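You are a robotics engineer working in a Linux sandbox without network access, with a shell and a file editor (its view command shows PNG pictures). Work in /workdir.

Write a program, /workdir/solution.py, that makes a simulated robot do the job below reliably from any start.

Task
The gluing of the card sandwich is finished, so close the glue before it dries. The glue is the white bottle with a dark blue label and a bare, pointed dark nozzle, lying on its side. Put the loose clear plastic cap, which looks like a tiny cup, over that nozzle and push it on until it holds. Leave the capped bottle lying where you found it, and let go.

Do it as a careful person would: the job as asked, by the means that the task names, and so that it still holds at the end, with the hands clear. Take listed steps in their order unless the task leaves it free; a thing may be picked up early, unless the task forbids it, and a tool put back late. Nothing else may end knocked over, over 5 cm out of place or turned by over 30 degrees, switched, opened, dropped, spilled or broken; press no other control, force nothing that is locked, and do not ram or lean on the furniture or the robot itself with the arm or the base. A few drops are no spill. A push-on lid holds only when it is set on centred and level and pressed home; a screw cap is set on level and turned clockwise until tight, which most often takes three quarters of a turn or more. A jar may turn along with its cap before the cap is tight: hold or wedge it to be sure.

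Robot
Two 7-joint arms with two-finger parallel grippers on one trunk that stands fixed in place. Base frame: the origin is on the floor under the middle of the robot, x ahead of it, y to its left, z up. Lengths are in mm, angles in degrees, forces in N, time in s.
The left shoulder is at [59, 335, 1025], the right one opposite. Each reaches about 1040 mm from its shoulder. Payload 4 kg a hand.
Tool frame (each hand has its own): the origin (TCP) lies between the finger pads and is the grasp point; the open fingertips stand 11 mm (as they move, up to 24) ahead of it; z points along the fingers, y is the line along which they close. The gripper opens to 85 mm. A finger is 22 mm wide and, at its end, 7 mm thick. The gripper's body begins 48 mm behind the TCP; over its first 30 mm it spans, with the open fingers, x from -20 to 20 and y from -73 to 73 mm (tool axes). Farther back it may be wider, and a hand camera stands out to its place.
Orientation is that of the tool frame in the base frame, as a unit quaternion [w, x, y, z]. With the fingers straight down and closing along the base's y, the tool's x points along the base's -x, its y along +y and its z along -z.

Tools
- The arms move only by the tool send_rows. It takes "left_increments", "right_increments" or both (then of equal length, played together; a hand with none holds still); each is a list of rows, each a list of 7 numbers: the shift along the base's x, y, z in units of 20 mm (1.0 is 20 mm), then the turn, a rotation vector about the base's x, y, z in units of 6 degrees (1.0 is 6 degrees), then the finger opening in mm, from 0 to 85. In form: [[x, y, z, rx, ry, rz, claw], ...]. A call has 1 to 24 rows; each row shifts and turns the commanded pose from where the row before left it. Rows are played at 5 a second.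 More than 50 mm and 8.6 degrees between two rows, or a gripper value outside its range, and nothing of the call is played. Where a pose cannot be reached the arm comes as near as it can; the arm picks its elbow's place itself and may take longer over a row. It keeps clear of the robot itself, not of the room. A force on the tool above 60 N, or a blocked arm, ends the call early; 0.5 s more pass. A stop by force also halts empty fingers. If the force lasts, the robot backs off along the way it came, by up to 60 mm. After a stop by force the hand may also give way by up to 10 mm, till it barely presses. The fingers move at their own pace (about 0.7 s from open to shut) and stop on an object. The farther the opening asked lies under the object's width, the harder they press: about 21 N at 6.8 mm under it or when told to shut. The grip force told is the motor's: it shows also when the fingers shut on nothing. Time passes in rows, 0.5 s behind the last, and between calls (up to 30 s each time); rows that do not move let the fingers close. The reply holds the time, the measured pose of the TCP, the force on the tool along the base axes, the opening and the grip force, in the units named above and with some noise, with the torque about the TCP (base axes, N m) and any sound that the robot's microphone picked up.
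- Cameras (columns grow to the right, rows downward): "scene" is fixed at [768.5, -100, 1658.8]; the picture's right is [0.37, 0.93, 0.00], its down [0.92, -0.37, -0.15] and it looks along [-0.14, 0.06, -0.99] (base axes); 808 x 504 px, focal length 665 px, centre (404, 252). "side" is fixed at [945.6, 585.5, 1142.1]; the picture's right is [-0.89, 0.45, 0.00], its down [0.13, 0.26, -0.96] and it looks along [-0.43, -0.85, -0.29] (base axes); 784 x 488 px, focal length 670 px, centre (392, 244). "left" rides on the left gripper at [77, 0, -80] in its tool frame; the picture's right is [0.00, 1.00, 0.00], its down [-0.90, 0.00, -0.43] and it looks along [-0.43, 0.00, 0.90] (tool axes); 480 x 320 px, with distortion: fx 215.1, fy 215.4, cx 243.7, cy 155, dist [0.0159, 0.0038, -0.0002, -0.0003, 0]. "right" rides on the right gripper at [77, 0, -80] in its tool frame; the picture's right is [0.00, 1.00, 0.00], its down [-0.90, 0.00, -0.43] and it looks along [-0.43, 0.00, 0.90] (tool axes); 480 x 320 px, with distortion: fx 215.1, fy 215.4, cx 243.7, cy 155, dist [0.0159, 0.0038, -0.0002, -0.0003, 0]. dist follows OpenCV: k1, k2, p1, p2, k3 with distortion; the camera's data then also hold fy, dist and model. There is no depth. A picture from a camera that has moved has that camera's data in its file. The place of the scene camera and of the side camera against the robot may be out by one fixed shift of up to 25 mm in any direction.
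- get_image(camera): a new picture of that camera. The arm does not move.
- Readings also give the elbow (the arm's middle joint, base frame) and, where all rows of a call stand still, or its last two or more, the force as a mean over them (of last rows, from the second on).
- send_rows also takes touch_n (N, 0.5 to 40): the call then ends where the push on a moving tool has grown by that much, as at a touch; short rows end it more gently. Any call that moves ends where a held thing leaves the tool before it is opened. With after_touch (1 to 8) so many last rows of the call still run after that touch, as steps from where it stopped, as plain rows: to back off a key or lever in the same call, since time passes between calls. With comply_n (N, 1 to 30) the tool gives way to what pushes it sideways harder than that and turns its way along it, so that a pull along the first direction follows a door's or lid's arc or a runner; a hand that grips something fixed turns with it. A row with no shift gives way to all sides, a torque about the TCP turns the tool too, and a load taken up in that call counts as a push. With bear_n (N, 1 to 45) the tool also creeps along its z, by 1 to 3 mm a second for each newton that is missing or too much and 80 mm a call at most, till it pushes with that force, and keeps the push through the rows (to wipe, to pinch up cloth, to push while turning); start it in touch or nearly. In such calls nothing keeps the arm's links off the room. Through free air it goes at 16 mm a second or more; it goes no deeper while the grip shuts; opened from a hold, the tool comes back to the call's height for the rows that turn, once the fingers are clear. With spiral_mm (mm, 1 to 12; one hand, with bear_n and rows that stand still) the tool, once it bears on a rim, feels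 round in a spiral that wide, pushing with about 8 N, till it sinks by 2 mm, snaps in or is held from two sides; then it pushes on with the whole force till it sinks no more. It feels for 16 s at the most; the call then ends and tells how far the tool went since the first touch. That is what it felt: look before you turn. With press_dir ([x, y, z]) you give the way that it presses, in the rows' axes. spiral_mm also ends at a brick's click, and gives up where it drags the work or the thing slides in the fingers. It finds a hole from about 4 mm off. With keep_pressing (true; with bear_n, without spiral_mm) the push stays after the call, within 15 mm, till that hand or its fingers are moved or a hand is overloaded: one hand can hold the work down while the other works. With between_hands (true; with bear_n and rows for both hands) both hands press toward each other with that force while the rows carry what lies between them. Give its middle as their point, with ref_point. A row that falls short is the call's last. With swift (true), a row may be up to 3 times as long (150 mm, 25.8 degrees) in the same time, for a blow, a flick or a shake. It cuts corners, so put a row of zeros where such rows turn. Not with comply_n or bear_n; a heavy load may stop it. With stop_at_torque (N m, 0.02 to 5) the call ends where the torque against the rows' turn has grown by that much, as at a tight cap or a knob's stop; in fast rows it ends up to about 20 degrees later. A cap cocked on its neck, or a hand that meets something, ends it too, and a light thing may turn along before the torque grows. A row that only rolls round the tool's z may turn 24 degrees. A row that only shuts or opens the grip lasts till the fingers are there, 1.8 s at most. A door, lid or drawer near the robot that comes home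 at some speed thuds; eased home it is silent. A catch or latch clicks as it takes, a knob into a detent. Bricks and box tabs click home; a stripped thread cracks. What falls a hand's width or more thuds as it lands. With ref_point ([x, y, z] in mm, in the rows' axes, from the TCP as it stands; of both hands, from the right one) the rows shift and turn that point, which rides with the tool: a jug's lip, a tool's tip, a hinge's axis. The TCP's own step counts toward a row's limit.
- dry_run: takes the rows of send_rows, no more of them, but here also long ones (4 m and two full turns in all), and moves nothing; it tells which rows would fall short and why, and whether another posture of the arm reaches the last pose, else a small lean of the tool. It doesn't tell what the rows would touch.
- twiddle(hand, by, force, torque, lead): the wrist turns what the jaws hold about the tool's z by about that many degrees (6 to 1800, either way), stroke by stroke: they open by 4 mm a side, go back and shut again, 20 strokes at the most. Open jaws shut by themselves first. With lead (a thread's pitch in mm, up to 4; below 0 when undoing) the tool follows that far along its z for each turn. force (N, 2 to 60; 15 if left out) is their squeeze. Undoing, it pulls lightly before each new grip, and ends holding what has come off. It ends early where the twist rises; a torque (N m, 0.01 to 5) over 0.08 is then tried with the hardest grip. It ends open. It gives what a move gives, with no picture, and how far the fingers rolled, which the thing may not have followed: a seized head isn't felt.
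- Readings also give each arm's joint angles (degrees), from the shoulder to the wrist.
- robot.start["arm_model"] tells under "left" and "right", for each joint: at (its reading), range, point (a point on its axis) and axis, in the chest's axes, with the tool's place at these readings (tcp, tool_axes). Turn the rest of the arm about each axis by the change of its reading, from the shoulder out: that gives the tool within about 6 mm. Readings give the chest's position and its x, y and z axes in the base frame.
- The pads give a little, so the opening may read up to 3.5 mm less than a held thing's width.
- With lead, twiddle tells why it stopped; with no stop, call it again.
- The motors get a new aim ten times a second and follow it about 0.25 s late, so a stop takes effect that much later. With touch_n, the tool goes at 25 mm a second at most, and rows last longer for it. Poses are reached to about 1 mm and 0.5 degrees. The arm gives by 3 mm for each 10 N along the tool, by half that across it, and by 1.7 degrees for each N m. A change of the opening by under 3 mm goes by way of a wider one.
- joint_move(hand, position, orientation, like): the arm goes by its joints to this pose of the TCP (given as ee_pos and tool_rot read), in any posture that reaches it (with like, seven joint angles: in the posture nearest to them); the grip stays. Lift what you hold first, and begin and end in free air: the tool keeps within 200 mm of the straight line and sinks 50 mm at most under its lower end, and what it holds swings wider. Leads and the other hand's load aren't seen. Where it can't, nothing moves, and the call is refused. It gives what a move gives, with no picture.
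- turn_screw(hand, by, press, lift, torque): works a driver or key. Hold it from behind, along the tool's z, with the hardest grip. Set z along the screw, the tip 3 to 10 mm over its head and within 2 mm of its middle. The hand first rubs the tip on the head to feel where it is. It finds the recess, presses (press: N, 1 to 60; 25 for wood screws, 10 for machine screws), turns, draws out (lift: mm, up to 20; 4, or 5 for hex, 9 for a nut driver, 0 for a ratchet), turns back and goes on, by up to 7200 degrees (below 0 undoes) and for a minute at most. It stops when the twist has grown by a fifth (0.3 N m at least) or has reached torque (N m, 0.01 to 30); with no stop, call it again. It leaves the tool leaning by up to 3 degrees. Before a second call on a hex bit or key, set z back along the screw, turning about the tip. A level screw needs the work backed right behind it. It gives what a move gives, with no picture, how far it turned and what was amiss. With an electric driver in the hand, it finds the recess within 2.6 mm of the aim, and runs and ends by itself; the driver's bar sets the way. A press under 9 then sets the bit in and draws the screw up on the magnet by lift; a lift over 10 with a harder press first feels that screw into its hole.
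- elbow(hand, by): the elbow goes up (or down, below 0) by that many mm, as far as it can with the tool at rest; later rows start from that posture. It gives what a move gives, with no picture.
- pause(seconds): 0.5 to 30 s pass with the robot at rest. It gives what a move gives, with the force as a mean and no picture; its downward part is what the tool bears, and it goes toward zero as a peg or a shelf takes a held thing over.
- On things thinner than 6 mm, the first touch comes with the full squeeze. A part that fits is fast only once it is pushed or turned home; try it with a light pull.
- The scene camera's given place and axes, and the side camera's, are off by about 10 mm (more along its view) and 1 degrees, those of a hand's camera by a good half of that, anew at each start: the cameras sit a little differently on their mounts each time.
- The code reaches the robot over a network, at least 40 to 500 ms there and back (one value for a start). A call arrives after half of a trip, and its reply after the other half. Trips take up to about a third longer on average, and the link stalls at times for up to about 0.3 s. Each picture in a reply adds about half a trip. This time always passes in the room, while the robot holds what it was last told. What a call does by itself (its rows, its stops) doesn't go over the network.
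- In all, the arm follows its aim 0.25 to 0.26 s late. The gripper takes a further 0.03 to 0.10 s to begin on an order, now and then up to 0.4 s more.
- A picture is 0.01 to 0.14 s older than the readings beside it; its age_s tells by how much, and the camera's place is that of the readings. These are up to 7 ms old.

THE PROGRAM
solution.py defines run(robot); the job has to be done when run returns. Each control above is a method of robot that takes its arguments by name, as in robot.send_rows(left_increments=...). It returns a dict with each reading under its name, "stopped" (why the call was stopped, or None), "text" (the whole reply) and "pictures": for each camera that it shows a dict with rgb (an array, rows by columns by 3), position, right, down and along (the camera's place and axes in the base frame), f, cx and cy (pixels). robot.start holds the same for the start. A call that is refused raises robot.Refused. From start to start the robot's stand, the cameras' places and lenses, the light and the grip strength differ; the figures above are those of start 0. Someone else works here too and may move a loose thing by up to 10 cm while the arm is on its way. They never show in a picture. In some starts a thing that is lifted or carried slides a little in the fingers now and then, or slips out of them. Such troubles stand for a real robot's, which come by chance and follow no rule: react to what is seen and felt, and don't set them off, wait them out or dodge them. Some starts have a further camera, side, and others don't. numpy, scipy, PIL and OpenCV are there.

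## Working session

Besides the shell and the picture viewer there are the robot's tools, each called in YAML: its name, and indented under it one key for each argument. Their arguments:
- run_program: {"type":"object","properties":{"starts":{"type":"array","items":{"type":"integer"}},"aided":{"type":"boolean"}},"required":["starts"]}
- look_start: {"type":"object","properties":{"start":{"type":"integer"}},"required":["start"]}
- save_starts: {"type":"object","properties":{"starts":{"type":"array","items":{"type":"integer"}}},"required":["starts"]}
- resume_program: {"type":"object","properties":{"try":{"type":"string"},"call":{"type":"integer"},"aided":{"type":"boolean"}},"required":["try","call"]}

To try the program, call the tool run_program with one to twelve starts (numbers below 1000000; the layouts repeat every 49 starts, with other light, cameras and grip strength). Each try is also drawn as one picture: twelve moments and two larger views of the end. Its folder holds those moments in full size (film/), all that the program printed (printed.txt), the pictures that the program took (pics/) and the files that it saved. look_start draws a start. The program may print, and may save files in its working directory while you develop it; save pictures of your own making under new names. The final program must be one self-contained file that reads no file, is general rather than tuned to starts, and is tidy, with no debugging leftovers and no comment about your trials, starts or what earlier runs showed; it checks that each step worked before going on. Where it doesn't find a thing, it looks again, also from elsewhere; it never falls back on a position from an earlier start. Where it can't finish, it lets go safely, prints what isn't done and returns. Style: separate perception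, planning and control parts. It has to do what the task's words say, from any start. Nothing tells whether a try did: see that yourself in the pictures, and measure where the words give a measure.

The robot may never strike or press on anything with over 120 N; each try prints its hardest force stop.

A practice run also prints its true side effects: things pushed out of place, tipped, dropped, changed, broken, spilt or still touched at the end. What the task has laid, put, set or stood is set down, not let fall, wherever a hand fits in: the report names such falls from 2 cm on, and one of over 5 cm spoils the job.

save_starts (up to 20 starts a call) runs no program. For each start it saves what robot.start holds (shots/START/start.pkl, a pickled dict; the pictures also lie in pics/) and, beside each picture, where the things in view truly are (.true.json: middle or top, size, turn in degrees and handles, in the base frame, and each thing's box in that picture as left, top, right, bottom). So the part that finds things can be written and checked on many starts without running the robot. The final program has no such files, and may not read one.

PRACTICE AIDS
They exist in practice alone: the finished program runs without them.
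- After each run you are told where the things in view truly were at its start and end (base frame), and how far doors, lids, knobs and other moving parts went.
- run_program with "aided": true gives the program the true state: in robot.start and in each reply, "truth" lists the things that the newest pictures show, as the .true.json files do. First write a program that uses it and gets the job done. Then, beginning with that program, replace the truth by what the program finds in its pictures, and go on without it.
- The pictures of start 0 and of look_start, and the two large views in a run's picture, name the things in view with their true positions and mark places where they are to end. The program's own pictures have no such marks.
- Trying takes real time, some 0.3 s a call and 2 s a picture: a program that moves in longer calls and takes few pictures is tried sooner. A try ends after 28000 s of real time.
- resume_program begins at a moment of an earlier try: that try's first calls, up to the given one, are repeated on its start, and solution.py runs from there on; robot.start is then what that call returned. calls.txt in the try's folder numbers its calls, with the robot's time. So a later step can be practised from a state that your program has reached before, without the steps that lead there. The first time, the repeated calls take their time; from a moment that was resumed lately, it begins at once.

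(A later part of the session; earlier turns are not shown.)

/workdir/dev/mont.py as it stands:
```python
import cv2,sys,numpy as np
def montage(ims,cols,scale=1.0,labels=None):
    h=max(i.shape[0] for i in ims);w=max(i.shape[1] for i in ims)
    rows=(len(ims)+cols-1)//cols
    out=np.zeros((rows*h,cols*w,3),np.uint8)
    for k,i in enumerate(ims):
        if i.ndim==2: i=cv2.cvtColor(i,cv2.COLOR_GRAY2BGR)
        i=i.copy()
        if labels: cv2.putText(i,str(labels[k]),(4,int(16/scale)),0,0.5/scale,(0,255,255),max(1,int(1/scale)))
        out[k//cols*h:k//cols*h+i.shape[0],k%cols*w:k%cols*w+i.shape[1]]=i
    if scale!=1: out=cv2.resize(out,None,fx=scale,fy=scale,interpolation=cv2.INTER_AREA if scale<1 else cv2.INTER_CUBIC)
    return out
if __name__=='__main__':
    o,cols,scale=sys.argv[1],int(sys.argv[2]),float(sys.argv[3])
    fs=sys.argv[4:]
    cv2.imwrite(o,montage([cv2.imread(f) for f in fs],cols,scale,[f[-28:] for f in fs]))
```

View /workdir/v/crop.jpg

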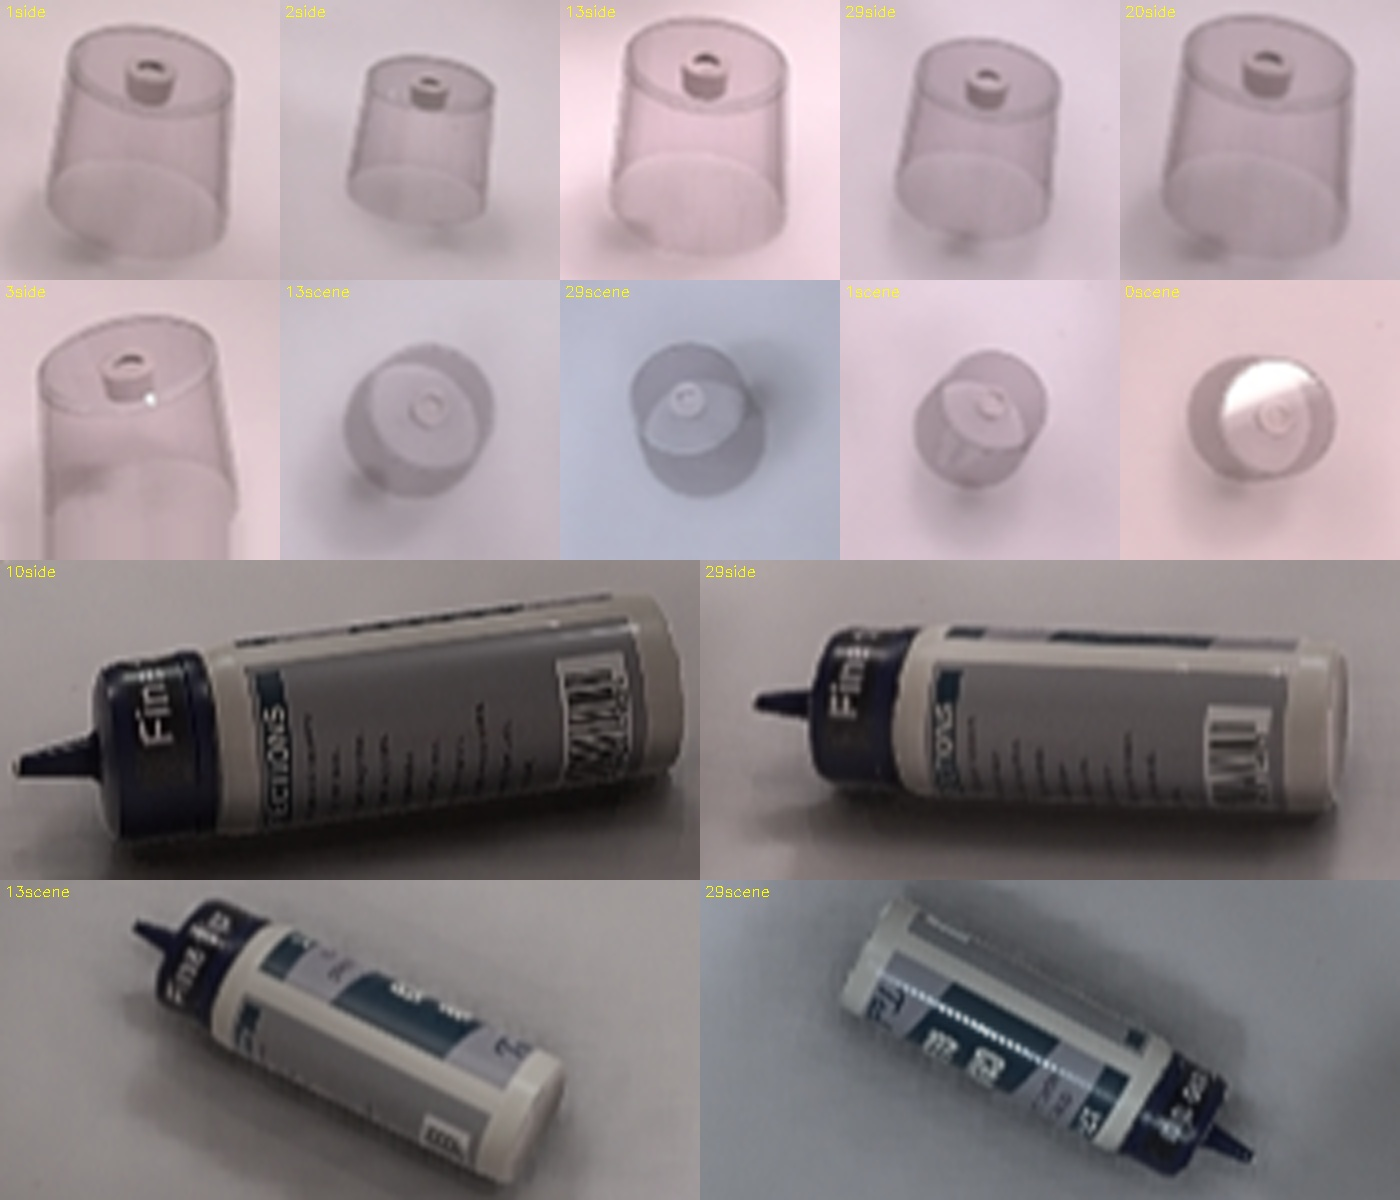

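```bash
cd /workdir; python3 - <<'E'
import pickle,numpy as np
for s in range(0,36,2):
    d=pickle.load(open(f'shots/{s}/start.pkl','rb'))
    p=d['pictures']
    print(s,d['left_ee_pos'],d['left_joint angles'],d['right_ee_pos'],d['right_joint angles'],p['scene']['f'],p['right']['cx'],p['right']['dist'][0])
for s in range(3):
    d=pickle.load(open(f'shots/{s}/start.pkl','rb'))
    m=d['arm_model']['left'];P=np.array(m['point'])
    print(np.linalg.norm(P[3]-P[1]),np.linalg.norm(P[5]-P[3]),np.linalg.norm(P[5]-m['tcp']))
E
cat > solution.py <<'E'
import numpy as np, pickle
from scipy.spatial.transform import Rotation as Rot
Z=np.array([0,0,1.])
def unit(v): v=np.asarray(v,float); return v/np.linalg.norm(v)
def frame(z,x):
    z=unit(z); x=unit(x-np.dot(x,z)*z); return np.column_stack([x,np.cross(z,x),z])
def rot(ax,deg): return Rot.from_rotvec(unit(ax)*np.radians(deg)).as_matrix()
def hd(a): a=np.radians(a); return np.array([np.cos(a),np.sin(a),0])
class R:
    def __init__(s,robot):
        s.r=robot; s.last=robot.start; s.claw={'left':85,'right':85}; s.shots=[]; s.truth={}
        s.note(robot.start)
    def note(s,r):
        for t in r.get('truth') or []: s.truth[t['name']]=t
    def pose(s,h):
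        q=s.last[h+'_tool_rot']; return np.array(s.last[h+'_ee_pos'],float),Rot.from_quat([*q[1:],q[0]]).as_matrix()
    def move(s,goals,claw=None,step=30,turn=7,tag='',extra=0,**kw):
        if claw: s.claw.update(claw)
        d={}
        for h,(p,Rm) in goals.items():
            p0,R0=s.pose(h); d[h]=(p-p0,np.degrees(Rot.from_matrix(Rm@R0.T).as_rotvec()))
        n=int(max(1,*[np.ceil(max(np.linalg.norm(a)/step,np.linalg.norm(b)/turn)) for a,b in d.values()]))
        rows={h:[[*(a/n/20),*(b/n/6),s.claw[h]]]*n+[[0]*6+[s.claw[h]]]*extra for h,(a,b) in d.items()}
        for i in range(0,n+extra,24):
            s.last=s.r.send_rows(**{h+'_increments':[[float(x) for x in r] for r in v[i:i+24]] for h,v in rows.items()},**kw)
            s.note(s.last)
            if s.last['stopped']: break
        for h,(p,Rm) in goals.items():
            p0,R0=s.pose(h)
            print(tag,h,'t',s.last['time'],'err',np.round(p0-p,1),round(np.degrees(Rot.from_matrix(Rm@R0.T).magnitude()),1),'F',s.last[h+'_contact_force'],'w',s.last[h+'_grip_width'],s.last[h+'_grip_force'],'q',s.last[h+'_joint angles'],s.last['stopped'])
    def shot(s,c,tag=''):
        r=s.r.get_image(camera=c); s.note(r)
        s.shots.append(dict(cam=c,tag=tag,pic=r['pictures'][c],state={k:v for k,v in s.last.items() if k!='pictures'},truth=dict(s.truth)))
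        print('  shot',c,tag,[(t['name'][:6],t['centre'],t['yaw'],t['tilt']) for t in r.get('truth') or []])
        return r
def run(robot):
    r=R(robot)
    print(robot.start.get('truth'))
    print([a for a in dir(robot) if not a.startswith('_')])
    try:
        x=r.shot('left'); print(x.keys(), x['text'])
        r.shot('right')
        b=np.array(r.truth['glue bottle']['centre']); c=b+[29,313,0]
        for k,(back,up) in enumerate([(170,220),(100,130),(50,70)]):
            Rl=frame(-Z+0.45*hd(-15),-hd(-15)); Rr=frame(-Z+0.45*hd(10),-hd(10))
            r.move({'left':(c-back*hd(-15)+up*Z,Rl),'right':(b-back*hd(10)+up*Z,Rr)},tag='look')
            if k==0: print(r.last.keys(),r.last['text'],list(r.last['pictures']))
            r.shot('left'); r.shot('right')
        x=robot.dry_run(left_increments=[[10,0,0,0,0,0,85]]); print(x.keys(),x['text'])
        x=robot.dry_run(left_increments=[[-1,0,0,0,0,0,85]]); print(x.keys(),x['text'])
        r.shot('scene'); r.shot('side')
    finally:
        pickle.dump(r.shots,open('shots.pkl','wb'))
E
```

```text
0 [515.1, 173.3, 987.4] [-14.7, 39.1, -61.0, 82.1, 34.2, 78.7, 132.6] [481.6, -251.8, 998.6] [-24.6, 27.6, -52.9, 91.3, 22.8, 72.6, 147.9] 665.2 243.7 0.0159
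2 [496.5, 220.9, 1000.7] [-26.2, 39.3, -71.9, 86.7, 37.5, 81.2, 132.4] [439.2, -137.1, 1058.2] [-0.3, 20.3, -38.9, 84.1, 12.8, 80.0, 141.0] 578.1 243.7 0.0159
4 [503.7, 203.7, 1043.7] [-10.4, 26.8, -41.9, 79.1, 17.8, 80.7, 148.7] [552.6, -296.3, 975.7] [-30.0, 43.4, -65.1, 80.8, 39.2, 80.3, 144.6] 692.4 243.7 0.0159
6 [495.5, 223.3, 1001.0] [-12.8, 26.4, -40.1, 87.5, 17.5, 72.4, 150.4] [295.2, -586.1, 1076.1] [-49.8, 5.4, -2.4, 95.3, 0.2, 79.3, -132.6] 667.4 243.7 0.0159
8 [467.0, 278.2, 1036.2] [-35.2, 26.7, -64.1, 89.6, 24.4, 78.9, 148.8] [491.6, -231.6, 1045.2] [-26.2, 32.4, -66.2, 82.3, 29.5, 84.1, 140.4] 565.8 243.7 0.0159
10 [416.3, 195.2, 1077.0] [-9.9, 13.0, -38.5, 89.0, 8.1, 80.9, 150.9] [419.6, -188.1, 1080.4] [-20.1, 17.8, -56.2, 87.3, 14.8, 82.8, 143.3] 541.0 243.7 0.0159
12 [509.8, 188.5, 1021.2] [-14.0, 32.7, -53.7, 80.2, 26.3, 80.1, 140.2] [381.1, -677.5, 1018.7] [-53.5, 24.2, -9.3, 81.1, 3.9, 75.0, -136.1] 484.6 243.7 0.0159
14 [540.6, 317.2, 996.2] [-31.8, 38.1, -60.2, 81.2, 32.9, 79.5, 151.2] [326.3, -555.3, 1074.7] [-29.6, 5.2, 12.0, 95.7, -1.1, 79.1, -138.2] 423.9 243.7 0.0159
16 [512.0, 181.3, 1039.0] [-6.9, 29.0, -41.6, 76.9, 19.0, 81.1, 146.0] [477.7, -259.0, 1067.1] [-33.6, 31.5, -72.9, 82.5, 30.0, 87.5, 142.0] 692.4 243.7 0.0159
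18 [442.5, 124.5, 1061.6] [9.5, 19.4, -26.6, 82.2, 8.7, 80.4, 143.8] [477.6, -259.7, 1061.5] [-34.8, 34.2, -77.3, 83.4, 33.3, 88.3, 138.9] 522.3 243.7 0.0159
20 [505.2, 200.2, 1054.2] [-3.9, 24.6, -31.5, 77.5, 12.7, 81.4, 152.9] [493.1, -229.3, 990.2] [-23.8, 33.2, -60.0, 89.3, 29.5, 74.6, 139.9] 692.4 243.7 0.0159
22 [435.5, 147.4, 1071.2] [3.1, 17.5, -31.4, 83.8, 9.1, 81.3, 145.4] [311.4, -571.1, 1062.6] [-41.0, 5.7, 3.4, 97.5, -0.3, 76.9, -135.5] 590.2 243.7 0.0159
24 [501.4, 209.3, 978.5] [-12.7, 29.9, -43.5, 88.4, 21.4, 70.3, 145.7] [295.3, -586.1, 1077.1] [-49.8, 5.3, -2.4, 95.2, 0.2, 79.5, -132.6] 692.4 243.7 0.0159
26 [488.9, 237.5, 1060.4] [-7.0, 20.2, -27.7, 81.5, 9.4, 80.5, 159.3] [423.0, -635.0, 1041.6] [-25.4, 23.7, 22.9, 78.5, -9.2, 79.6, -131.7] 568.9 243.7 0.0159
28 [417.7, 192.6, 1073.9] [-25.1, 19.9, -63.7, 88.8, 17.9, 82.4, 140.4] [496.0, -222.1, 1052.2] [-17.2, 26.8, -49.6, 80.2, 20.3, 82.1, 148.0] 595.3 243.7 0.0159
30 [523.7, 144.9, 979.8] [2.2, 32.8, -33.0, 79.7, 17.9, 72.8, 143.8] [498.3, -217.7, 1058.0] [-17.7, 27.9, -52.3, 78.8, 21.8, 83.7, 146.4] 692.4 243.7 0.0159
32 [422.1, 182.3, 1065.9] [2.5, 13.0, -24.7, 89.3, 5.5, 78.9, 152.3] [517.8, -165.0, 1037.6] [-6.5, 31.8, -46.1, 74.7, 22.5, 82.7, 142.0] 568.5 243.7 0.0159
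34 [505.5, 199.2, 1051.7] [-11.5, 27.9, -45.6, 77.4, 19.7, 82.6, 146.8] [416.8, -194.2, 1081.7] [-25.0, 19.0, -62.8, 87.7, 17.0, 83.6, 141.6] 692.4 243.7 0.0159
420.87881866399505 314.43112123325193 309.50003231017604
420.84511402652635 314.4035782239127 309.50008077543373
420.81867829268225 314.4110685074557 309.50003231017604
```

run_program:
  starts: [0]
  aided: true

```text
start 0: the program crashed; ended at 6 s after 7 calls; force stops 0; side effects: none; picture: runs/003_start0/film.png
truly, at the start (base frame, mm): glue bottle middle [791.0, -213.0, 779.0], turned 155.0 degrees; clear glue cap middle [820.0, 100.0, 779.0], turned -90.0 degrees
truly, at the end (base frame, mm): glue bottle middle [791.0, -213.0, 779.0], turned 155.0 degrees; clear glue cap middle [820.0, 100.0, 779.0], turned -90.0 degrees; printed box card middle [993.0, -270.0, 762.0], turned -108.0 degrees; inner tile bottom flap middle [1052.0, 9.0, 763.0], turned to 12.1 degrees (shut 180.0, open 0.0); kraft paper offcut middle [1040.0, -310.0, 760.0], its own corners [[1034.0, -292.0, 760.0], [1029.0, -325.0, 760.0], [1048.0, -329.0, 760.0], [1051.0, -294.0, 760.0]], 100% lying open; outer tile bottom flap middle [1095.0, 135.0, 763.0], turned to 10.1 degrees (shut 180.0, open 0.0); inner tile left flap middle [1089.0, 43.0, 763.0], turned to 16.1 degrees (shut 180.0, open 0.0); bread tile middle [1088.0, 8.0, 762.0], turned -91.0 degrees; inner tile right flap middle [1088.0, -26.0, 765.0], turned to 28.1 degrees (shut 180.0, open 0.0); dyed paper strip middle [1089.0, -206.0, 765.0], its own corners [[1056.0, -226.0, 767.0], [1066.0, -241.0, 769.0], [1123.0, -185.0, 762.0], [1123.0, -185.0, 762.0]], 100% lying open; outer tile right flap middle [1127.0, 97.0, 763.0],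 turned to 14.1 degrees (shut 180.0, open 0.0); bread tile middle [1130.0, 131.0, 762.0], turned -96.0 degrees; outer tile left flap middle [1134.0, 165.0, 763.0], turned to 9.1 degrees (shut 180.0, open 0.0); grey craft mat middle [1100.0, -50.0, 761.0], turned -90.0 degrees; inner tile top flap middle [1124.0, 8.0, 765.0], turned to 34.1 degrees (shut 180.0, open 0.0); dyed paper strip middle [1109.0, -179.0, 763.0], its own corners [[1056.0, -196.0, 762.0], [1062.0, -208.0, 763.0], [1161.0, -165.0, 764.0], [1157.0, -149.0, 763.0]], 100% lying open
truly, parts that move: inner tile bottom flap turns from 180 (shut) to 0 (open) degrees: 12.1 at the start, 12.1 to 12.1 on the way, 12.1 at the end; outer tile bottom flap turns from 180 (shut) to 0 (open) degrees: 10.1 at the start, 10.1 to 10.1 on the way, 10.1 at the end; inner tile left flap turns from 180 (shut) to 0 (open) degrees: 16.1 at the start, 16.1 to 16.1 on the way, 16.1 at the end; inner tile right flap turns from 180 (shut) to 0 (open) degrees: 28.1 at the start, 28.1 to 28.1 on the way, 28.1 at the end; outer tile right flap turns from 180 (shut) to 0 (open) degrees: 14.1 at the start, 14.1 to 14.1 on the way, 14.1 at the end; outer tile left flap turns from 180 (shut) to 0 (open) degrees: 9.1 at the start, 9.1 to 9.1 on the way, 9.1 at the end; inner tile top flap turns from 180 (shut) to 0 (open) degrees: 34.1 at the start, 34.1 to 34.1 on the way, 34.1 at the end
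 0.1 q [-24.3, 31.2, -51.1, 91.3, 36.8, 48.0, 152.4] None
dict_keys(['stopped', 'text', 'time', 'left_ee_pos', 'left_tool_rot', 'left_contact_force', 'left_torque', 'left_grip_width', 'left_grip_force', 'left_joint angles', 'left_elbow', 'right_ee_pos', 'right_tool_rot', 'right_contact_force', 'right_torque', 'right_grip_width', 'right_grip_force', 'right_joint angles', 'right_elbow', "left joints allow a turn about the tool's z of", "right joints allow a turn about the tool's z of", 'chest position', 'chest axes', 'truth', 'pictures']) time: 2.6
left_ee_pos: [655.8, 144.2, 999.4]
left_tool_rot: [0.205, 0.128, 0.97, -0.027]
left_contact_force: [0.1, -1.0, 1.1]
left_torque: [0.04, 0.01, 0.01]
left_grip_width: 85.4
left_grip_force: 0.1
left_joint angles: [-13.8, 41.8, -59.8, 80.1, 50.5, 58.5, 143.0]
left_elbow: [328.0, 403.3, 1341.0]
right_ee_pos: [623.5, -241.3, 998.7]
right_tool_rot: [0.206, -0.086, 0.975, 0.02]
right_contact_force: [0.4, -0.1, -0.6]
right_torque: [0.02, -0.02, 0.03]
right_grip_width: 85.2
right_grip_force: 0.1
right_joint angles: [-24.3, 31.2, -51.1, 91.3, 36.8, 48.0, 152.4]
right_elbow: [252.3, -425.4, 1385.9]
left joints allow a turn about the tool's z of: [40.0, -360.0]
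right joints allow a turn about the tool's z of: [360.0, -40.0]
chest position: [-0.0, 0.0, 1024.6]
chest axes: [[1.0, 0.0, 0.0], [0.0, 1.0, 0.0], [0.0, 0.0, 1.0]] []
  shot left  [('glue b', [791.0, -213.0, 779.0], 155.0, 90), ('clear ', [820.0, 100.0, 779.0], -90.0, 0), ('printe', [993.0, -270.0, 762.0], -108.0, 0)]
  shot right  [('glue b', [791.0, -213.0, 779.0], 155.0, 90), ('clear ', [820.0, 100.0, 779.0], -90.0, 0), ('printe', [993.0, -270.0, 762.0], -108.0, 0)]
look left t 5.1 err [ 0.3 -1.9  0.7] 0.3 F [-0.1, -0.6, 1.1] w 85.4 0.0 q [-7.0, 53.9, -53.2, 72.6, 57.8, 53.0, 141.9] None
look right t 5.1 err [ 0.9 -0.5  1.6] 0.3 F [0.0, -0.3, 0.2] w 85.2 0.0 q [-15.2, 43.7, -42.2, 85.5, 45.9, 41.4, 147.5] None
Traceback (most recent call last):
  File "solution.py", line 48, in run
    r.shot('left'); r.shot('right')
    ~~~~~~^^^^^^^^
  File "solution.py", line 34, in shot
    print('  shot',c,tag,[(t['name'][:6],t['centre'],t['yaw'],t['tilt']) for t in r.get('truth') or []])
                                                     ~^^^^^^^
KeyError: 'yaw'
```

```bash
cd /workdir; ls runs/003_start0 runs/003_start0/*/; cat runs/003_start0/calls.txt | cut -c1-200; head -c 1500 runs/003_start0/printed.txt; ls; python3 dev/mont.py v/a.jpg 3 1 runs/003_start0/pics/*.png
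```

```text
runs/003_start0:
calls.txt
film
film.png
pics
printed.txt
shots.pkl
solution.py

runs/003_start0/film/:
00_0s.png
01_0s.png
02_0s.png
03_5s.png
04_5s.png
05_5s.png
06_5s.png
07_5s.png
08_5s.png
09_6s.png
10_6s.png
11_6s.png

runs/003_start0/pics/:
000_left.json
000_left.png
000_right.json
000_right.png
000_scene.json
000_scene.png
000_side.json
000_side.png
001_left.json
001_left.png
002_right.json
002_right.png
004_left.json
004_left.png
005_right.json
005_right.png
008_left.json
008_left.png
1 0.2 s get_image
2 0.7 s get_image
3 2.6 s send_rows
4 2.9 s get_image
5 3.4 s get_image
6 5.1 s send_rows
7 5.4 s get_image
[{'name': 'glue bottle', 'centre': [791.0, -213.0, 779.0], 'size': [39.0, 39.0, 139.0], 'yaw': 155.0, 'tilt': 90, 'foot_top_z': [760.0, 799.0]}, {'name': 'clear glue cap', 'centre': [820.0, 100.0, 779.0], 'size': [42.0, 41.0, 39.0], 'yaw': -90.0, 'tilt': 0, 'foot_top_z': [760.0, 799.0]}]
['Refused', 'start']
  shot left  [('glue b', [791.0, -213.0, 779.0], 155.0, 90), ('clear ', [820.0, 100.0, 779.0], -90.0, 0)]
dict_keys(['stopped', 'text', 'taken', 'truth', 'pictures']) taken
  shot right  [('glue b', [791.0, -213.0, 779.0], 155.0, 90), ('clear ', [820.0, 100.0, 779.0], -90.0, 0)]
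look left t 2.6 err [0.  0.2 0.4] 0.4 F [0.1, -1.0, 1.1] w 85.4 0.1 q [-13.8, 41.8, -59.8, 80.1, 50.5, 58.5, 143.0] None
look right t 2.6 err [-0.1  1.2 -0.3] 0.4 F [0.4, -0.1, -0.6] w 85.2 0.1 q [-24.3, 31.2, -51.1, 91.3, 36.8, 48.0, 152.4] None
dict_keys(['stopped', 'text', 'time', 'left_ee_pos', 'left_tool_rot', 'left_contact_force', 'left_torque', 'left_grip_width', 'left_grip_force', 'left_joint angles', 'left_elbow', 'right_ee_pos', 'right_tool_rot', 'right_contact_force', 'right_torque', 'right_grip_width', 'right_grip_force', 'right_joint angles', 'right_elbow', "left joints allow a turn about the tool's z of", "right joints allow a turn about the tool's z of", 'chest position', 'chest axes', 'truth', 'pictures']) time: 2.6
left_ee_pos: [655.8, 144.2, 999.4]
left_tool_rot: [0.205, 0.128, 0.97, -0.027]
left_contact_force: [0.1, -1.0, 1.1]
left_torque: [0.04, 0.01, 0.01]
left_grip_width: 85.dev
pics
runs
shots
solution.py
start0
v
```

View /workdir/v/a.jpg

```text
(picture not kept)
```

```bash
cd /workdir; python3 - <<'E'
s=open('solution.py').read()
lib=s[:s.index('def run(robot)')]
lib=lib.replace("""print('  shot',c,tag,[(t['name'][:6],t['centre'],t['yaw'],t['tilt']) for t in r.get('truth') or []])""","""print('  shot',c,tag,[(t['name'][:6],t['centre'],t.get('yaw'),t.get('tilt')) for t in r.get('truth') or [] if 'glue' in t['name']])""")
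open('dev/explib.py','w').write(lib)
E
cat > dev/exp1.py <<'E'
def run(robot):
    r=R(robot)
    try:
        b=np.array(r.truth['glue bottle']['centre']); c=b+[29,313,0]
        b[2]=c[2]=779.5
        n=hd(245); side=np.cross(Z,n)
        Rr=frame(-Z-0.3*n+0.25*side,-n)
        Rr=rot(n,15)@frame(-Z-np.tan(np.radians(15))*n,-n)
        if Rr[:,2]@side<0: Rr=rot(n,-30)@Rr
        t=np.radians(40); u=hd(-15)
        Rl=frame(-Z*np.cos(t)+np.sin(t)*u,-u)
        gb=b-20*n
        pr=gb-15*Rr[:,2]; pl=c+2*Z-8*Rl[:,2]
        r.move({'left':(pl-120*Rl[:,2],Rl),'right':(pr-120*Rr[:,2],Rr)},tag='look',extra=2)
        r.shot('left'); r.shot('right')
        r.move({'left':(pl-50*Rl[:,2],Rl),'right':(pr-50*Rr[:,2],Rr)},tag='look',extra=2)
        r.shot('left'); r.shot('right')
        r.move({'left':(pl,Rl),'right':(pr,Rr)},claw={'left':62,'right':56},step=10,tag='down',extra=2)
        r.shot('left'); r.shot('right')
        r.move({'left':(pl,Rl),'right':(pr,Rr)},claw={'left':0,'right':0},tag='close',extra=5)
        r.shot('left'); r.shot('right')
        r.move({'left':(pl+25*Z,Rl),'right':(pr+20*Z,Rr)},tag='lift',step=8)
        n2=hd(130); Y=rot(Z,-115)
        gb2=gb+20*Z
        Rr2=Y@Rr
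        z=Rr2[:,2]; s2=np.cross(Z,n2)
        Rr2=frame(-Z-np.tan(np.radians(15))*n2,-n2)
        Rr2=rot(n2,20)@Rr2
        if Rr2[:,2]@s2>0: Rr2=rot(n2,-40)@Rr2
        pr2=gb2-15*Rr2[:,2]
        r.move({'right':(pr2,Rr2)},tag='turn')
        tip=gb2+(20+69.5)*n2
        Rl2=frame(-n2*np.cos(t)-Z*np.sin(t),Z)
        cc=tip+(19.5+10)*n2
        pl2=cc+2*n2-8*Rl2[:,2]
        Rm=Rl@rot(Z,-100)
        r.move({'left':(pl+25*Z,Rm)},tag='roll')
        r.move({'left':(pl2+40*n2,Rl2)},tag='roll')
        r.shot('left'); r.shot('right')
        r.move({'left':(pl2,Rl2)},tag='pre',step=10,extra=2)
        r.shot('left'); r.shot('right');r.shot('scene'); r.shot('side')
        for d in [20,28,32,36,39,42,44,46,48,50,52,54,56,58,60]:
            r.move({'left':(pl2-d*n2,Rl2)},tag=f'push{d}',step=3,extra=3)
            print('     R',r.last['right_contact_force'],r.last['right_ee_pos'],[l for l in r.last['text'].split('\n') if not l.startswith(('left','right','chest','time'))])
            if d in(36,44,50,56): r.shot('left')
            if np.linalg.norm(r.last['left_contact_force'])>30: break
        r.shot('left');r.shot('right');r.shot('side')
        p,_=r.pose('left')
        r.move({'left':(p+20*n2,Rl2)},tag='pull',step=1,touch_n=8)
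        print(r.last['text'])
        r.shot('left')
    finally:
        pickle.dump(r.shots,open('shots.pkl','wb'))
E
cat dev/explib.py dev/exp1.py > solution.py
```

```text
(no output)
```

run_program:
  starts: [2]
  aided: true

```text
start 2: the program ran to its end; ended at 54 s after 47 calls; force stops 0; side effects: glue bottle was pushed out of place; glue bottle is still touched; glue bottle/cap is still touched; picture: runs/004_start2/film.png
truly, at the start (base frame, mm): glue bottle middle [791.0, -113.0, 779.0], turned 155.0 degrees; clear glue cap middle [820.0, 200.0, 779.0], turned -90.0 degrees
truly, at the end (base frame, mm): glue bottle middle [787.0, -78.0, 801.0], turned 40.0 degrees; clear glue cap middle [753.0, -37.0, 801.0], turned 40.0 degrees; printed box card middle [993.0, -170.0, 762.0], turned -108.0 degrees; pale paper offcut middle [1032.0, -212.0, 760.0], its own corners [[1032.0, -193.0, 760.0], [1023.0, -224.0, 760.0], [1033.0, -229.0, 760.0], [1039.0, -202.0, 760.0]], 100% lying open; paper triangle middle [1053.0, -34.0, 762.0], its own corners [[1045.0, -30.0, 762.0], [1049.0, -47.0, 762.0], [1049.0, -47.0, 762.0], [1064.0, -26.0, 762.0]], 100% lying open; kraft paper offcut middle [1040.0, -210.0, 760.0], its own corners [[1034.0, -192.0, 760.0], [1029.0, -225.0, 760.0], [1048.0, -229.0, 760.0], [1051.0, -194.0, 760.0]], 100% lying open; dyed paper strip middle [1109.0, -80.0, 763.0], its own corners [[1056.0, -96.0, 762.0], [1062.0, -108.0, 763.0], [1161.0, -65.0, 764.0], [1157.0, -50.0, 763.0]], 100% lying open; wide paper strip middle [1118.0, -98.0, 762.0], its own corners [[1036.0, -69.0, 762.0], [1031.0, -100.0, 762.0], [1203.0, -126.0, 762.0], [1202.0, -96.0, 762.0]], 100% lying open; inner tile bottom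 flap middle [1052.0, 108.0, 763.0], turned to 12.1 degrees (shut 180.0, open 0.0); grey craft mat middle [1100.0, 50.0, 761.0], turned -90.0 degrees; red painted card middle [1127.0, -183.0, 770.0], turned -4.0 degrees; bread tile middle [1088.0, 108.0, 762.0], turned -91.0 degrees
truly, parts that move: inner tile bottom flap turns from 180 (shut) to 0 (open) degrees: 12.1 at the start, 12.1 to 12.1 on the way, 12.1 at the end; inner tile left flap turns from 180 (shut) to 0 (open) degrees: 16.1 at the start, 16.1 to 16.1 on the way, 16.1 at the end; inner tile right flap turns from 180 (shut) to 0 (open) degrees: 28.1 at the start, 28.1 to 28.1 on the way, 28.1 at the end; outer tile right flap turns from 180 (shut) to 0 (open) degrees: 14.1 at the start, 14.1 to 14.1 on the way, 14.1 at the end; inner tile top flap turns from 180 (shut) to 0 (open) degrees: 34.1 at the start, 34.1 to 34.1 on the way, 34.1 at the end; outer tile top flap turns from 180 (shut) to 0 (open) degrees: 30.1 at the start, 30.1 to 30.1 on the way, 30.1 at the end
-34.3] None
     R [6.7, -5.3, -0.3] [796.3, -100.4, 814.7] []
  shot left  [('glue b', [789.0, -84.0, 800.0], 40.0, 90), ('clear ', [755.0, -42.0, 800.0], 41.0, 89)]
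push52 left t 43.2 err [-0.4  0.4 -0.2] 0.5 F [-8.0, 5.7, -0.9] w 40.2 21.5 q [-9.5, 78.5, -64.4, 77.6, 97.6, 20.6, -31.7] None
     R [8.6, -4.9, -1.2] [797.0, -101.1, 814.6] ['heard: snap']
push54 left t 44.6 err [-0.5  0.3 -0.3] 0.3 F [-9.3, 6.6, -0.3] w 40.2 21.2 q [-9.2, 78.4, -64.2, 77.5, 98.4, 20.6, -32.7] None
     R [9.6, -7.8, -1.6] [798.1, -102.6, 814.5] []
push56 left t 46.0 err [-1.   0.2 -0.4] 0.3 F [-10.7, 8.5, 0.8] w 40.2 21.7 q [-8.9, 78.5, -64.2, 77.0, 97.4, 21.0, -31.8] None
     R [11.6, -7.3, -2.1] [798.5, -104.0, 814.6] []
  shot left  [('glue b', [792.0, -87.0, 800.0], 40.0, 90), ('clear ', [758.0, -46.0, 800.0], 39.0, 90)]
push58 left t 47.5 err [-0.5  0.2 -0.2] 0.3 F [-13.0, 8.6, 0.8] w 40.2 21.7 q [-8.6, 78.6, -64.3, 76.3, 96.3, 21.1, -30.7] None
     R [12.7, -9.4, -1.2] [800.1, -105.9, 814.9] []
push60 left t 49.0 err [-0.8  0.7 -0.6] 0.4 F [-13.0, 9.0, 0.4] w 40.2 21.5 q [-8.3, 78.4, -63.8, 76.6, 98.8, 20.8, -33.9] None
     R [12.9, -9.1, -1.2] [800.4, -106.7, 815.1] []
  shot left  [('glue b', [794.0, -90.0, 800.0], 40.0, 91), ('clear ', [761.0, -49.0, 799.0], 39.0, 91)]
  shot right  [('glue b', [794.0, -90.0, 800.0], 40.0, 91), ('clear ', [761.0, -49.0, 799.0], 39.0, 91)]
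  shot side  [('glue b', [794.0, -90.0, 800.0], 40.0, 91), ('clear ', [761.0, -49.0, 799.0], 39.0, 91)]
pull left t 54.1 err [ 5.2 -3.8  1.1] 0.7 F [-2.4, 0.9, -2.0] w 40.2 21.6 q [-10.1, 78.1, -64.4, 79.6, 103.3, 21.4, -37.9] None
time: 54.1
left_ee_pos: [747.8, -31.3, 805.1]
left_tool_rot: [0.175, 0.823, -0.379, 0.386]
left_contact_force: [-2.4, 0.9, -2.0]
left_torque: [0.06, 0.16, 0.06]
left_grip_width: 40.2
left_grip_force: 21.6
left_joint angles: [-10.1, 78.1, -64.4, 79.6, 103.3, 21.4, -37.9]
left_elbow: [462.1, 411.5, 1114.0]
right_ee_pos: [793.5, -94.8, 815.2]
right_tool_rot: [-0.104, 0.874, -0.434, 0.19]
right_contact_force: [1.8, -2.0, 2.1]
right_torque: [0.08, -0.01, -0.17]
right_grip_width: 39.2
right_grip_force: 22.2
right_joint angles: [32.6, 61.7, 29.6, 57.4, -25.9, 42.0, -59.9]
right_elbow: [376.9, -135.5, 1218.8]
left joints allow a turn about the tool's z of: [300.0, -190.0]
chest position: [-0.1, 0.1, 1024.7]
chest axes: [[1.0, 0.0, 0.0], [0.0, 1.0, 0.0], [0.0, 0.0, 1.0]]
  shot left  [('glue b', [787.0, -78.0, 801.0], 40.0, 90), ('clear ', [753.0, -37.0, 801.0], 40.0, 90)]
```

```bash
cd /workdir; cut -c1-150 runs/004_start2/printed.txt | grep -v "shot right" | head -60; ls runs/004_start2/pics/*.png | xargs -n1 basename | tr '\n' ' '; python3 dev/mont.py v/a.jpg 4 0.8 $(ls runs/004_start2/pics/*_left.png runs/004_start2/pics/*_right.png | grep -v 000_ | sed -n '3,19p' | head -16)
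```

```text
look left t 4.4 err [ 1.  -0.8  1.5] 0.2 F [0.5, 0.9, 0.1] w 85.2 0.0 q [-22.9, 53.2, -52.2, 94.0, 91.0, 28.9, 117.0] None
look right t 4.4 err [-1.1  0.1 -1. ] 0.1 F [-0.4, -0.7, -0.7] w 85.2 0.0 q [14.3, 49.6, -5.2, 60.2, 3.2, 49.3, 48.2] None
  shot left  [('glue b', [791.0, -113.0, 779.0], 155.0, 90), ('clear ', [820.0, 200.0, 779.0], -90.0, 0)]
look left t 6.4 err [ 0.1 -0.1 -1.6] 0.2 F [0.2, 0.2, 0.0] w 85.2 0.0 q [-18.3, 61.7, -48.9, 86.0, 95.8, 28.0, 116.1] None
look right t 6.4 err [ 0.3  0.2 -0.1] 0.1 F [0.3, 0.2, 0.4] w 85.2 0.0 q [14.8, 57.3, -5.0, 56.2, 3.6, 45.6, 48.2] None
  shot left  [('glue b', [791.0, -113.0, 779.0], 155.0, 90), ('clear ', [820.0, 200.0, 779.0], -90.0, 0)]
down left t 8.6 err [-0.5 -0.3  0.1] 0.5 F [0.4, 0.8, 0.8] w 62.7 0.1 q [-15.2, 67.3, -46.8, 78.8, 95.9, 26.8, 117.9] None
down right t 8.6 err [-0.   0.1 -0.5] 0.1 F [0.2, 0.2, -0.2] w 56.3 0.0 q [15.1, 63.2, -4.9, 52.0, 3.8, 43.8, 48.2] None
  shot left  [('glue b', [791.0, -113.0, 779.0], 155.0, 90), ('clear ', [820.0, 200.0, 779.0], -90.0, 0)]
close left t 10.7 err [0.4 0.3 0.7] 0.3 F [-0.8, -1.0, 2.6] w 40.2 22.1 q [-15.1, 67.3, -46.8, 78.6, 95.5, 26.9, 118.9] None
close right t 10.7 err [0.6 0.5 1.1] 0.2 F [-0.8, -0.6, 1.0] w 39.2 21.3 q [15.4, 63.3, -4.6, 51.6, 4.0, 44.3, 47.9] None
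  shot left  [('glue b', [791.0, -114.0, 780.0], 155.0, 90), ('clear ', [820.0, 200.0, 780.0], -90.0, 1)]
lift left t 12.4 err [0.3 0.4 0.5] 0.4 F [-0.5, 0.2, 0.0] w 40.2 21.9 q [-15.9, 65.4, -48.8, 77.9, 89.1, 28.7, 125.1] None
lift right t 12.4 err [0.4 0.6 0.4] 0.2 F [0.0, 0.1, -1.0] w 39.2 22.0 q [15.4, 61.9, -4.7, 51.0, 3.9, 46.3, 47.9] None
turn right t 16.4 err [-0.8  0.9  1. ] 0.5 F [0.3, -0.3, -1.2] w 39.2 21.7 q [32.8, 61.9, 29.7, 57.2, -25.7, 42.5, -59.6] None
roll left t 20.1 err [0.8 1.  0.5] 0.2 F [0.8, 0.4, 0.0] w 40.2 21.9 q [-15.8, 65.3, -48.5, 78.3, 90.7, 28.7, 23.4] None
roll left t 22.7 err [-2.2 -1.4  0.6] 0.5 F [0.6, -0.6, 1.0] w 40.2 21.1 q [-21.7, 78.6, -69.2, 95.9, 118.4, 25.4, -49.3] None
  shot left  [('glue b', [785.0, -78.0, 799.0], 40.0, 90), ('clear ', [695.0, 25.0, 801.0], 41.0, 90)]
pre left t 24.9 err [ 2.1  0.7 -0.6] 0.3 F [0.0, 0.8, -0.8] w 40.2 21.8 q [-16.1, 77.9, -66.3, 87.8, 110.7, 22.2, -43.1] None
  shot left  [('glue b', [785.0, -78.0, 799.0], 40.0, 90), ('clear ', [726.0, -4.0, 800.0], 41.0, 90)]
  shot scene  [('glue b', [785.0, -78.0, 799.0], 40.0, 90), ('clear ', [725.0, -4.0, 800.0], 41.0, 90)]
  shot side  [('glue b', [785.0, -78.0, 799.0], 40.0, 90), ('clear ', [725.0, -4.0, 800.0], 41.0, 90)]
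push20 left t 28.0 err [-1.7  0.  -0.4] 0.3 F [0.0, -0.8, 0.9] w 40.2 22.2 q [-13.5, 77.7, -65.3, 84.4, 106.2, 21.5, -40.0] None
     R [-0.8, -0.5, -1.2] [792.5, -94.3, 814.0] []
push28 left t 30.0 err [-0.   0.3  0.5] 0.5 F [-1.4, 1.9, 0.2] w 40.2 21.1 q [-12.4, 77.6, -64.8, 82.4, 102.6, 21.2, -36.9] None
     R [1.5, -2.8, -1.8] [794.4, -96.3, 813.9] []
push32 left t 31.6 err [-1.4  1.4 -0.1] 0.2 F [-2.7, 2.5, 0.3] w 40.2 21.9 q [-12.1, 77.9, -64.8, 82.5, 105.4, 21.2, -39.6] None
     R [3.3, -3.7, -2.0] [795.4, -98.6, 814.2] []
push36 left t 33.1 err [ 1.6 -0.9 -0.1] 0.3 F [-1.6, 0.4, -2.3] w 40.2 22.1 q [-11.2, 78.1, -64.6, 80.9, 104.0, 21.0, -38.2] None
     R [1.4, -0.7, 0.9] [793.2, -94.7, 814.8] []
  shot left  [('glue b', [786.0, -78.0, 800.0], 40.0, 90), ('clear ', [748.0, -33.0, 801.0], 42.0, 87)]
push39 left t 34.6 err [ 0.2 -0.4  0.5] 0.5 F [-2.1, 1.3, -2.2] w 40.2 21.6 q [-11.0, 78.0, -64.6, 80.8, 104.0, 21.2, -38.4] None
     R [0.4, -2.3, 2.0] [793.2, -95.4, 814.8] []
push42 left t 36.0 err [-0.7  0.4 -0.1] 0.1 F [-0.7, 3.7, -3.5] w 40.2 21.8 q [-10.7, 78.0, -64.4, 80.1, 101.9, 20.8, -36.1] None
     R [1.4, -3.2, 1.4] [793.3, -95.7, 814.6] []
push44 left t 37.4 err [-0.1 -0.1 -0. ] 0.1 F [-3.0, 3.4, -2.2] w 40.2 22.1 q [-10.4, 78.1, -64.3, 79.4, 100.6, 20.7, -34.9] None
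     R [3.1, -3.8, -0.5] [794.3, -97.0, 814.6] []
  shot left  [('glue b', [787.0, -80.0, 800.0], 40.0, 90), ('clear ', [752.0, -38.0, 801.0], 41.0, 87)]
push46 left t 38.9 err [-0.6  0.3 -0.1] 0.3 F [-4.2, 4.0, -0.8] w 40.2 21.8 q [-10.2, 78.2, -64.3, 79.2, 100.5, 20.7, -34.8] None
     R [3.9, -3.0, 0.4] [794.6, -97.7, 814.3] []
push48 left t 40.3 err [-0.4 -0.2  0.5] 0.2 F [-5.2, 5.6, -2.0] w 40.2 21.5 q [-9.7, 78.0, -64.2, 78.7, 100.1, 21.0, -34.8] None
     R [6.1, -4.6, 1.1] [795.8, -99.4, 815.0] []
push50 left t 41.7 err [-0.6  0.2  0.2] 0.2 F [-6.5, 5.4, -1.6] w 40.2 21.4 q [-9.5, 78.1, -64.2, 78.3, 99.7, 21.0, -34.3] None
     R [6.7, -5.3, -0.3] [796.3, -100.4, 814.7] []
  shot left  [('glue b', [789.0, -84.0, 800.0], 40.0, 90), ('clear ', [755.0, -42.0, 800.0], 41.0, 89)]
push52 left t 43.2 err [-0.4  0.4 -0.2] 0.5 F [-8.0, 5.7, -0.9] w 40.2 21.5 q [-9.5, 78.5, -64.4, 77.6, 97.6, 20.6, -31.7] None
     R [8.6, -4.9, -1.2] [797.0, -101.1, 814.6] ['heard: snap']
push54 left t 44.6 err [-0.5  0.3 -0.3] 0.3 F [-9.3, 6.6, -0.3] w 40.2 21.2 q [-9.2, 78.4, -64.2, 77.5, 98.4, 20.6, -32.7] None
     R [9.6, -7.8, -1.6] [798.1, -102.6, 814.5] []
push56 left t 46.0 err [-1.   0.2 -0.4] 0.3 F [-10.7, 8.5, 0.8] w 40.2 21.7 q [-8.9, 78.5, -64.2, 77.0, 97.4, 21.0, -31.8] None
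     R [11.6, -7.3, -2.1] [798.5, -104.0, 814.6] []
  shot left  [('glue b', [792.0, -87.0, 800.0], 40.0, 90), ('clear ', [758.0, -46.0, 800.0], 39.0, 90)]
push58 left t 47.5 err [-0.5  0.2 -0.2] 0.3 F [-13.0, 8.6, 0.8] w 40.2 21.7 q [-8.6, 78.6, -64.3, 76.3, 96.3, 21.1, -30.7] None
     R [12.7, -9.4, -1.2] [800.1, -105.9, 814.9] []
push60 left t 49.0 err [-0.8  0.7 -0.6] 0.4 F [-13.0, 9.0, 0.4] w 40.2 21.5 q [-8.3, 78.4, -63.8, 76.6, 98.8, 20.8, -33.9] None
     R [12.9, -9.1, -1.2] [800.4, -106.7, 815.1] []
  shot left  [('glue b', [794.0, -90.0, 800.0], 40.0, 91), ('clear ', [761.0, -49.0, 799.0], 39.0, 91)]
  shot side  [('glue b', [794.0, -90.0, 800.0], 40.0, 91), ('clear ', [761.0, -49.0, 799.0], 39.0, 91)]
pull left t 54.1 err [ 5.2 -3.8  1.1] 0.7 F [-2.4, 0.9, -2.0] w 40.2 21.6 q [-10.1, 78.1, -64.4, 79.6, 103.3, 21.4, -37.9] None
time: 54.1
000_left.png 000_right.png 000_scene.png 000_side.png 002_left.png 003_right.png 006_left.png 007_right.png 009_left.png 010_right.png 012_left.png 013_right.png 020_left.png 021_right.png 023_left.png 024_right.png 026_scene.png 027_side.png 033_left.png 038_left.png 042_left.png 047_left.png 051_left.png 052_right.png 053_side.png 056_left.png 
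```

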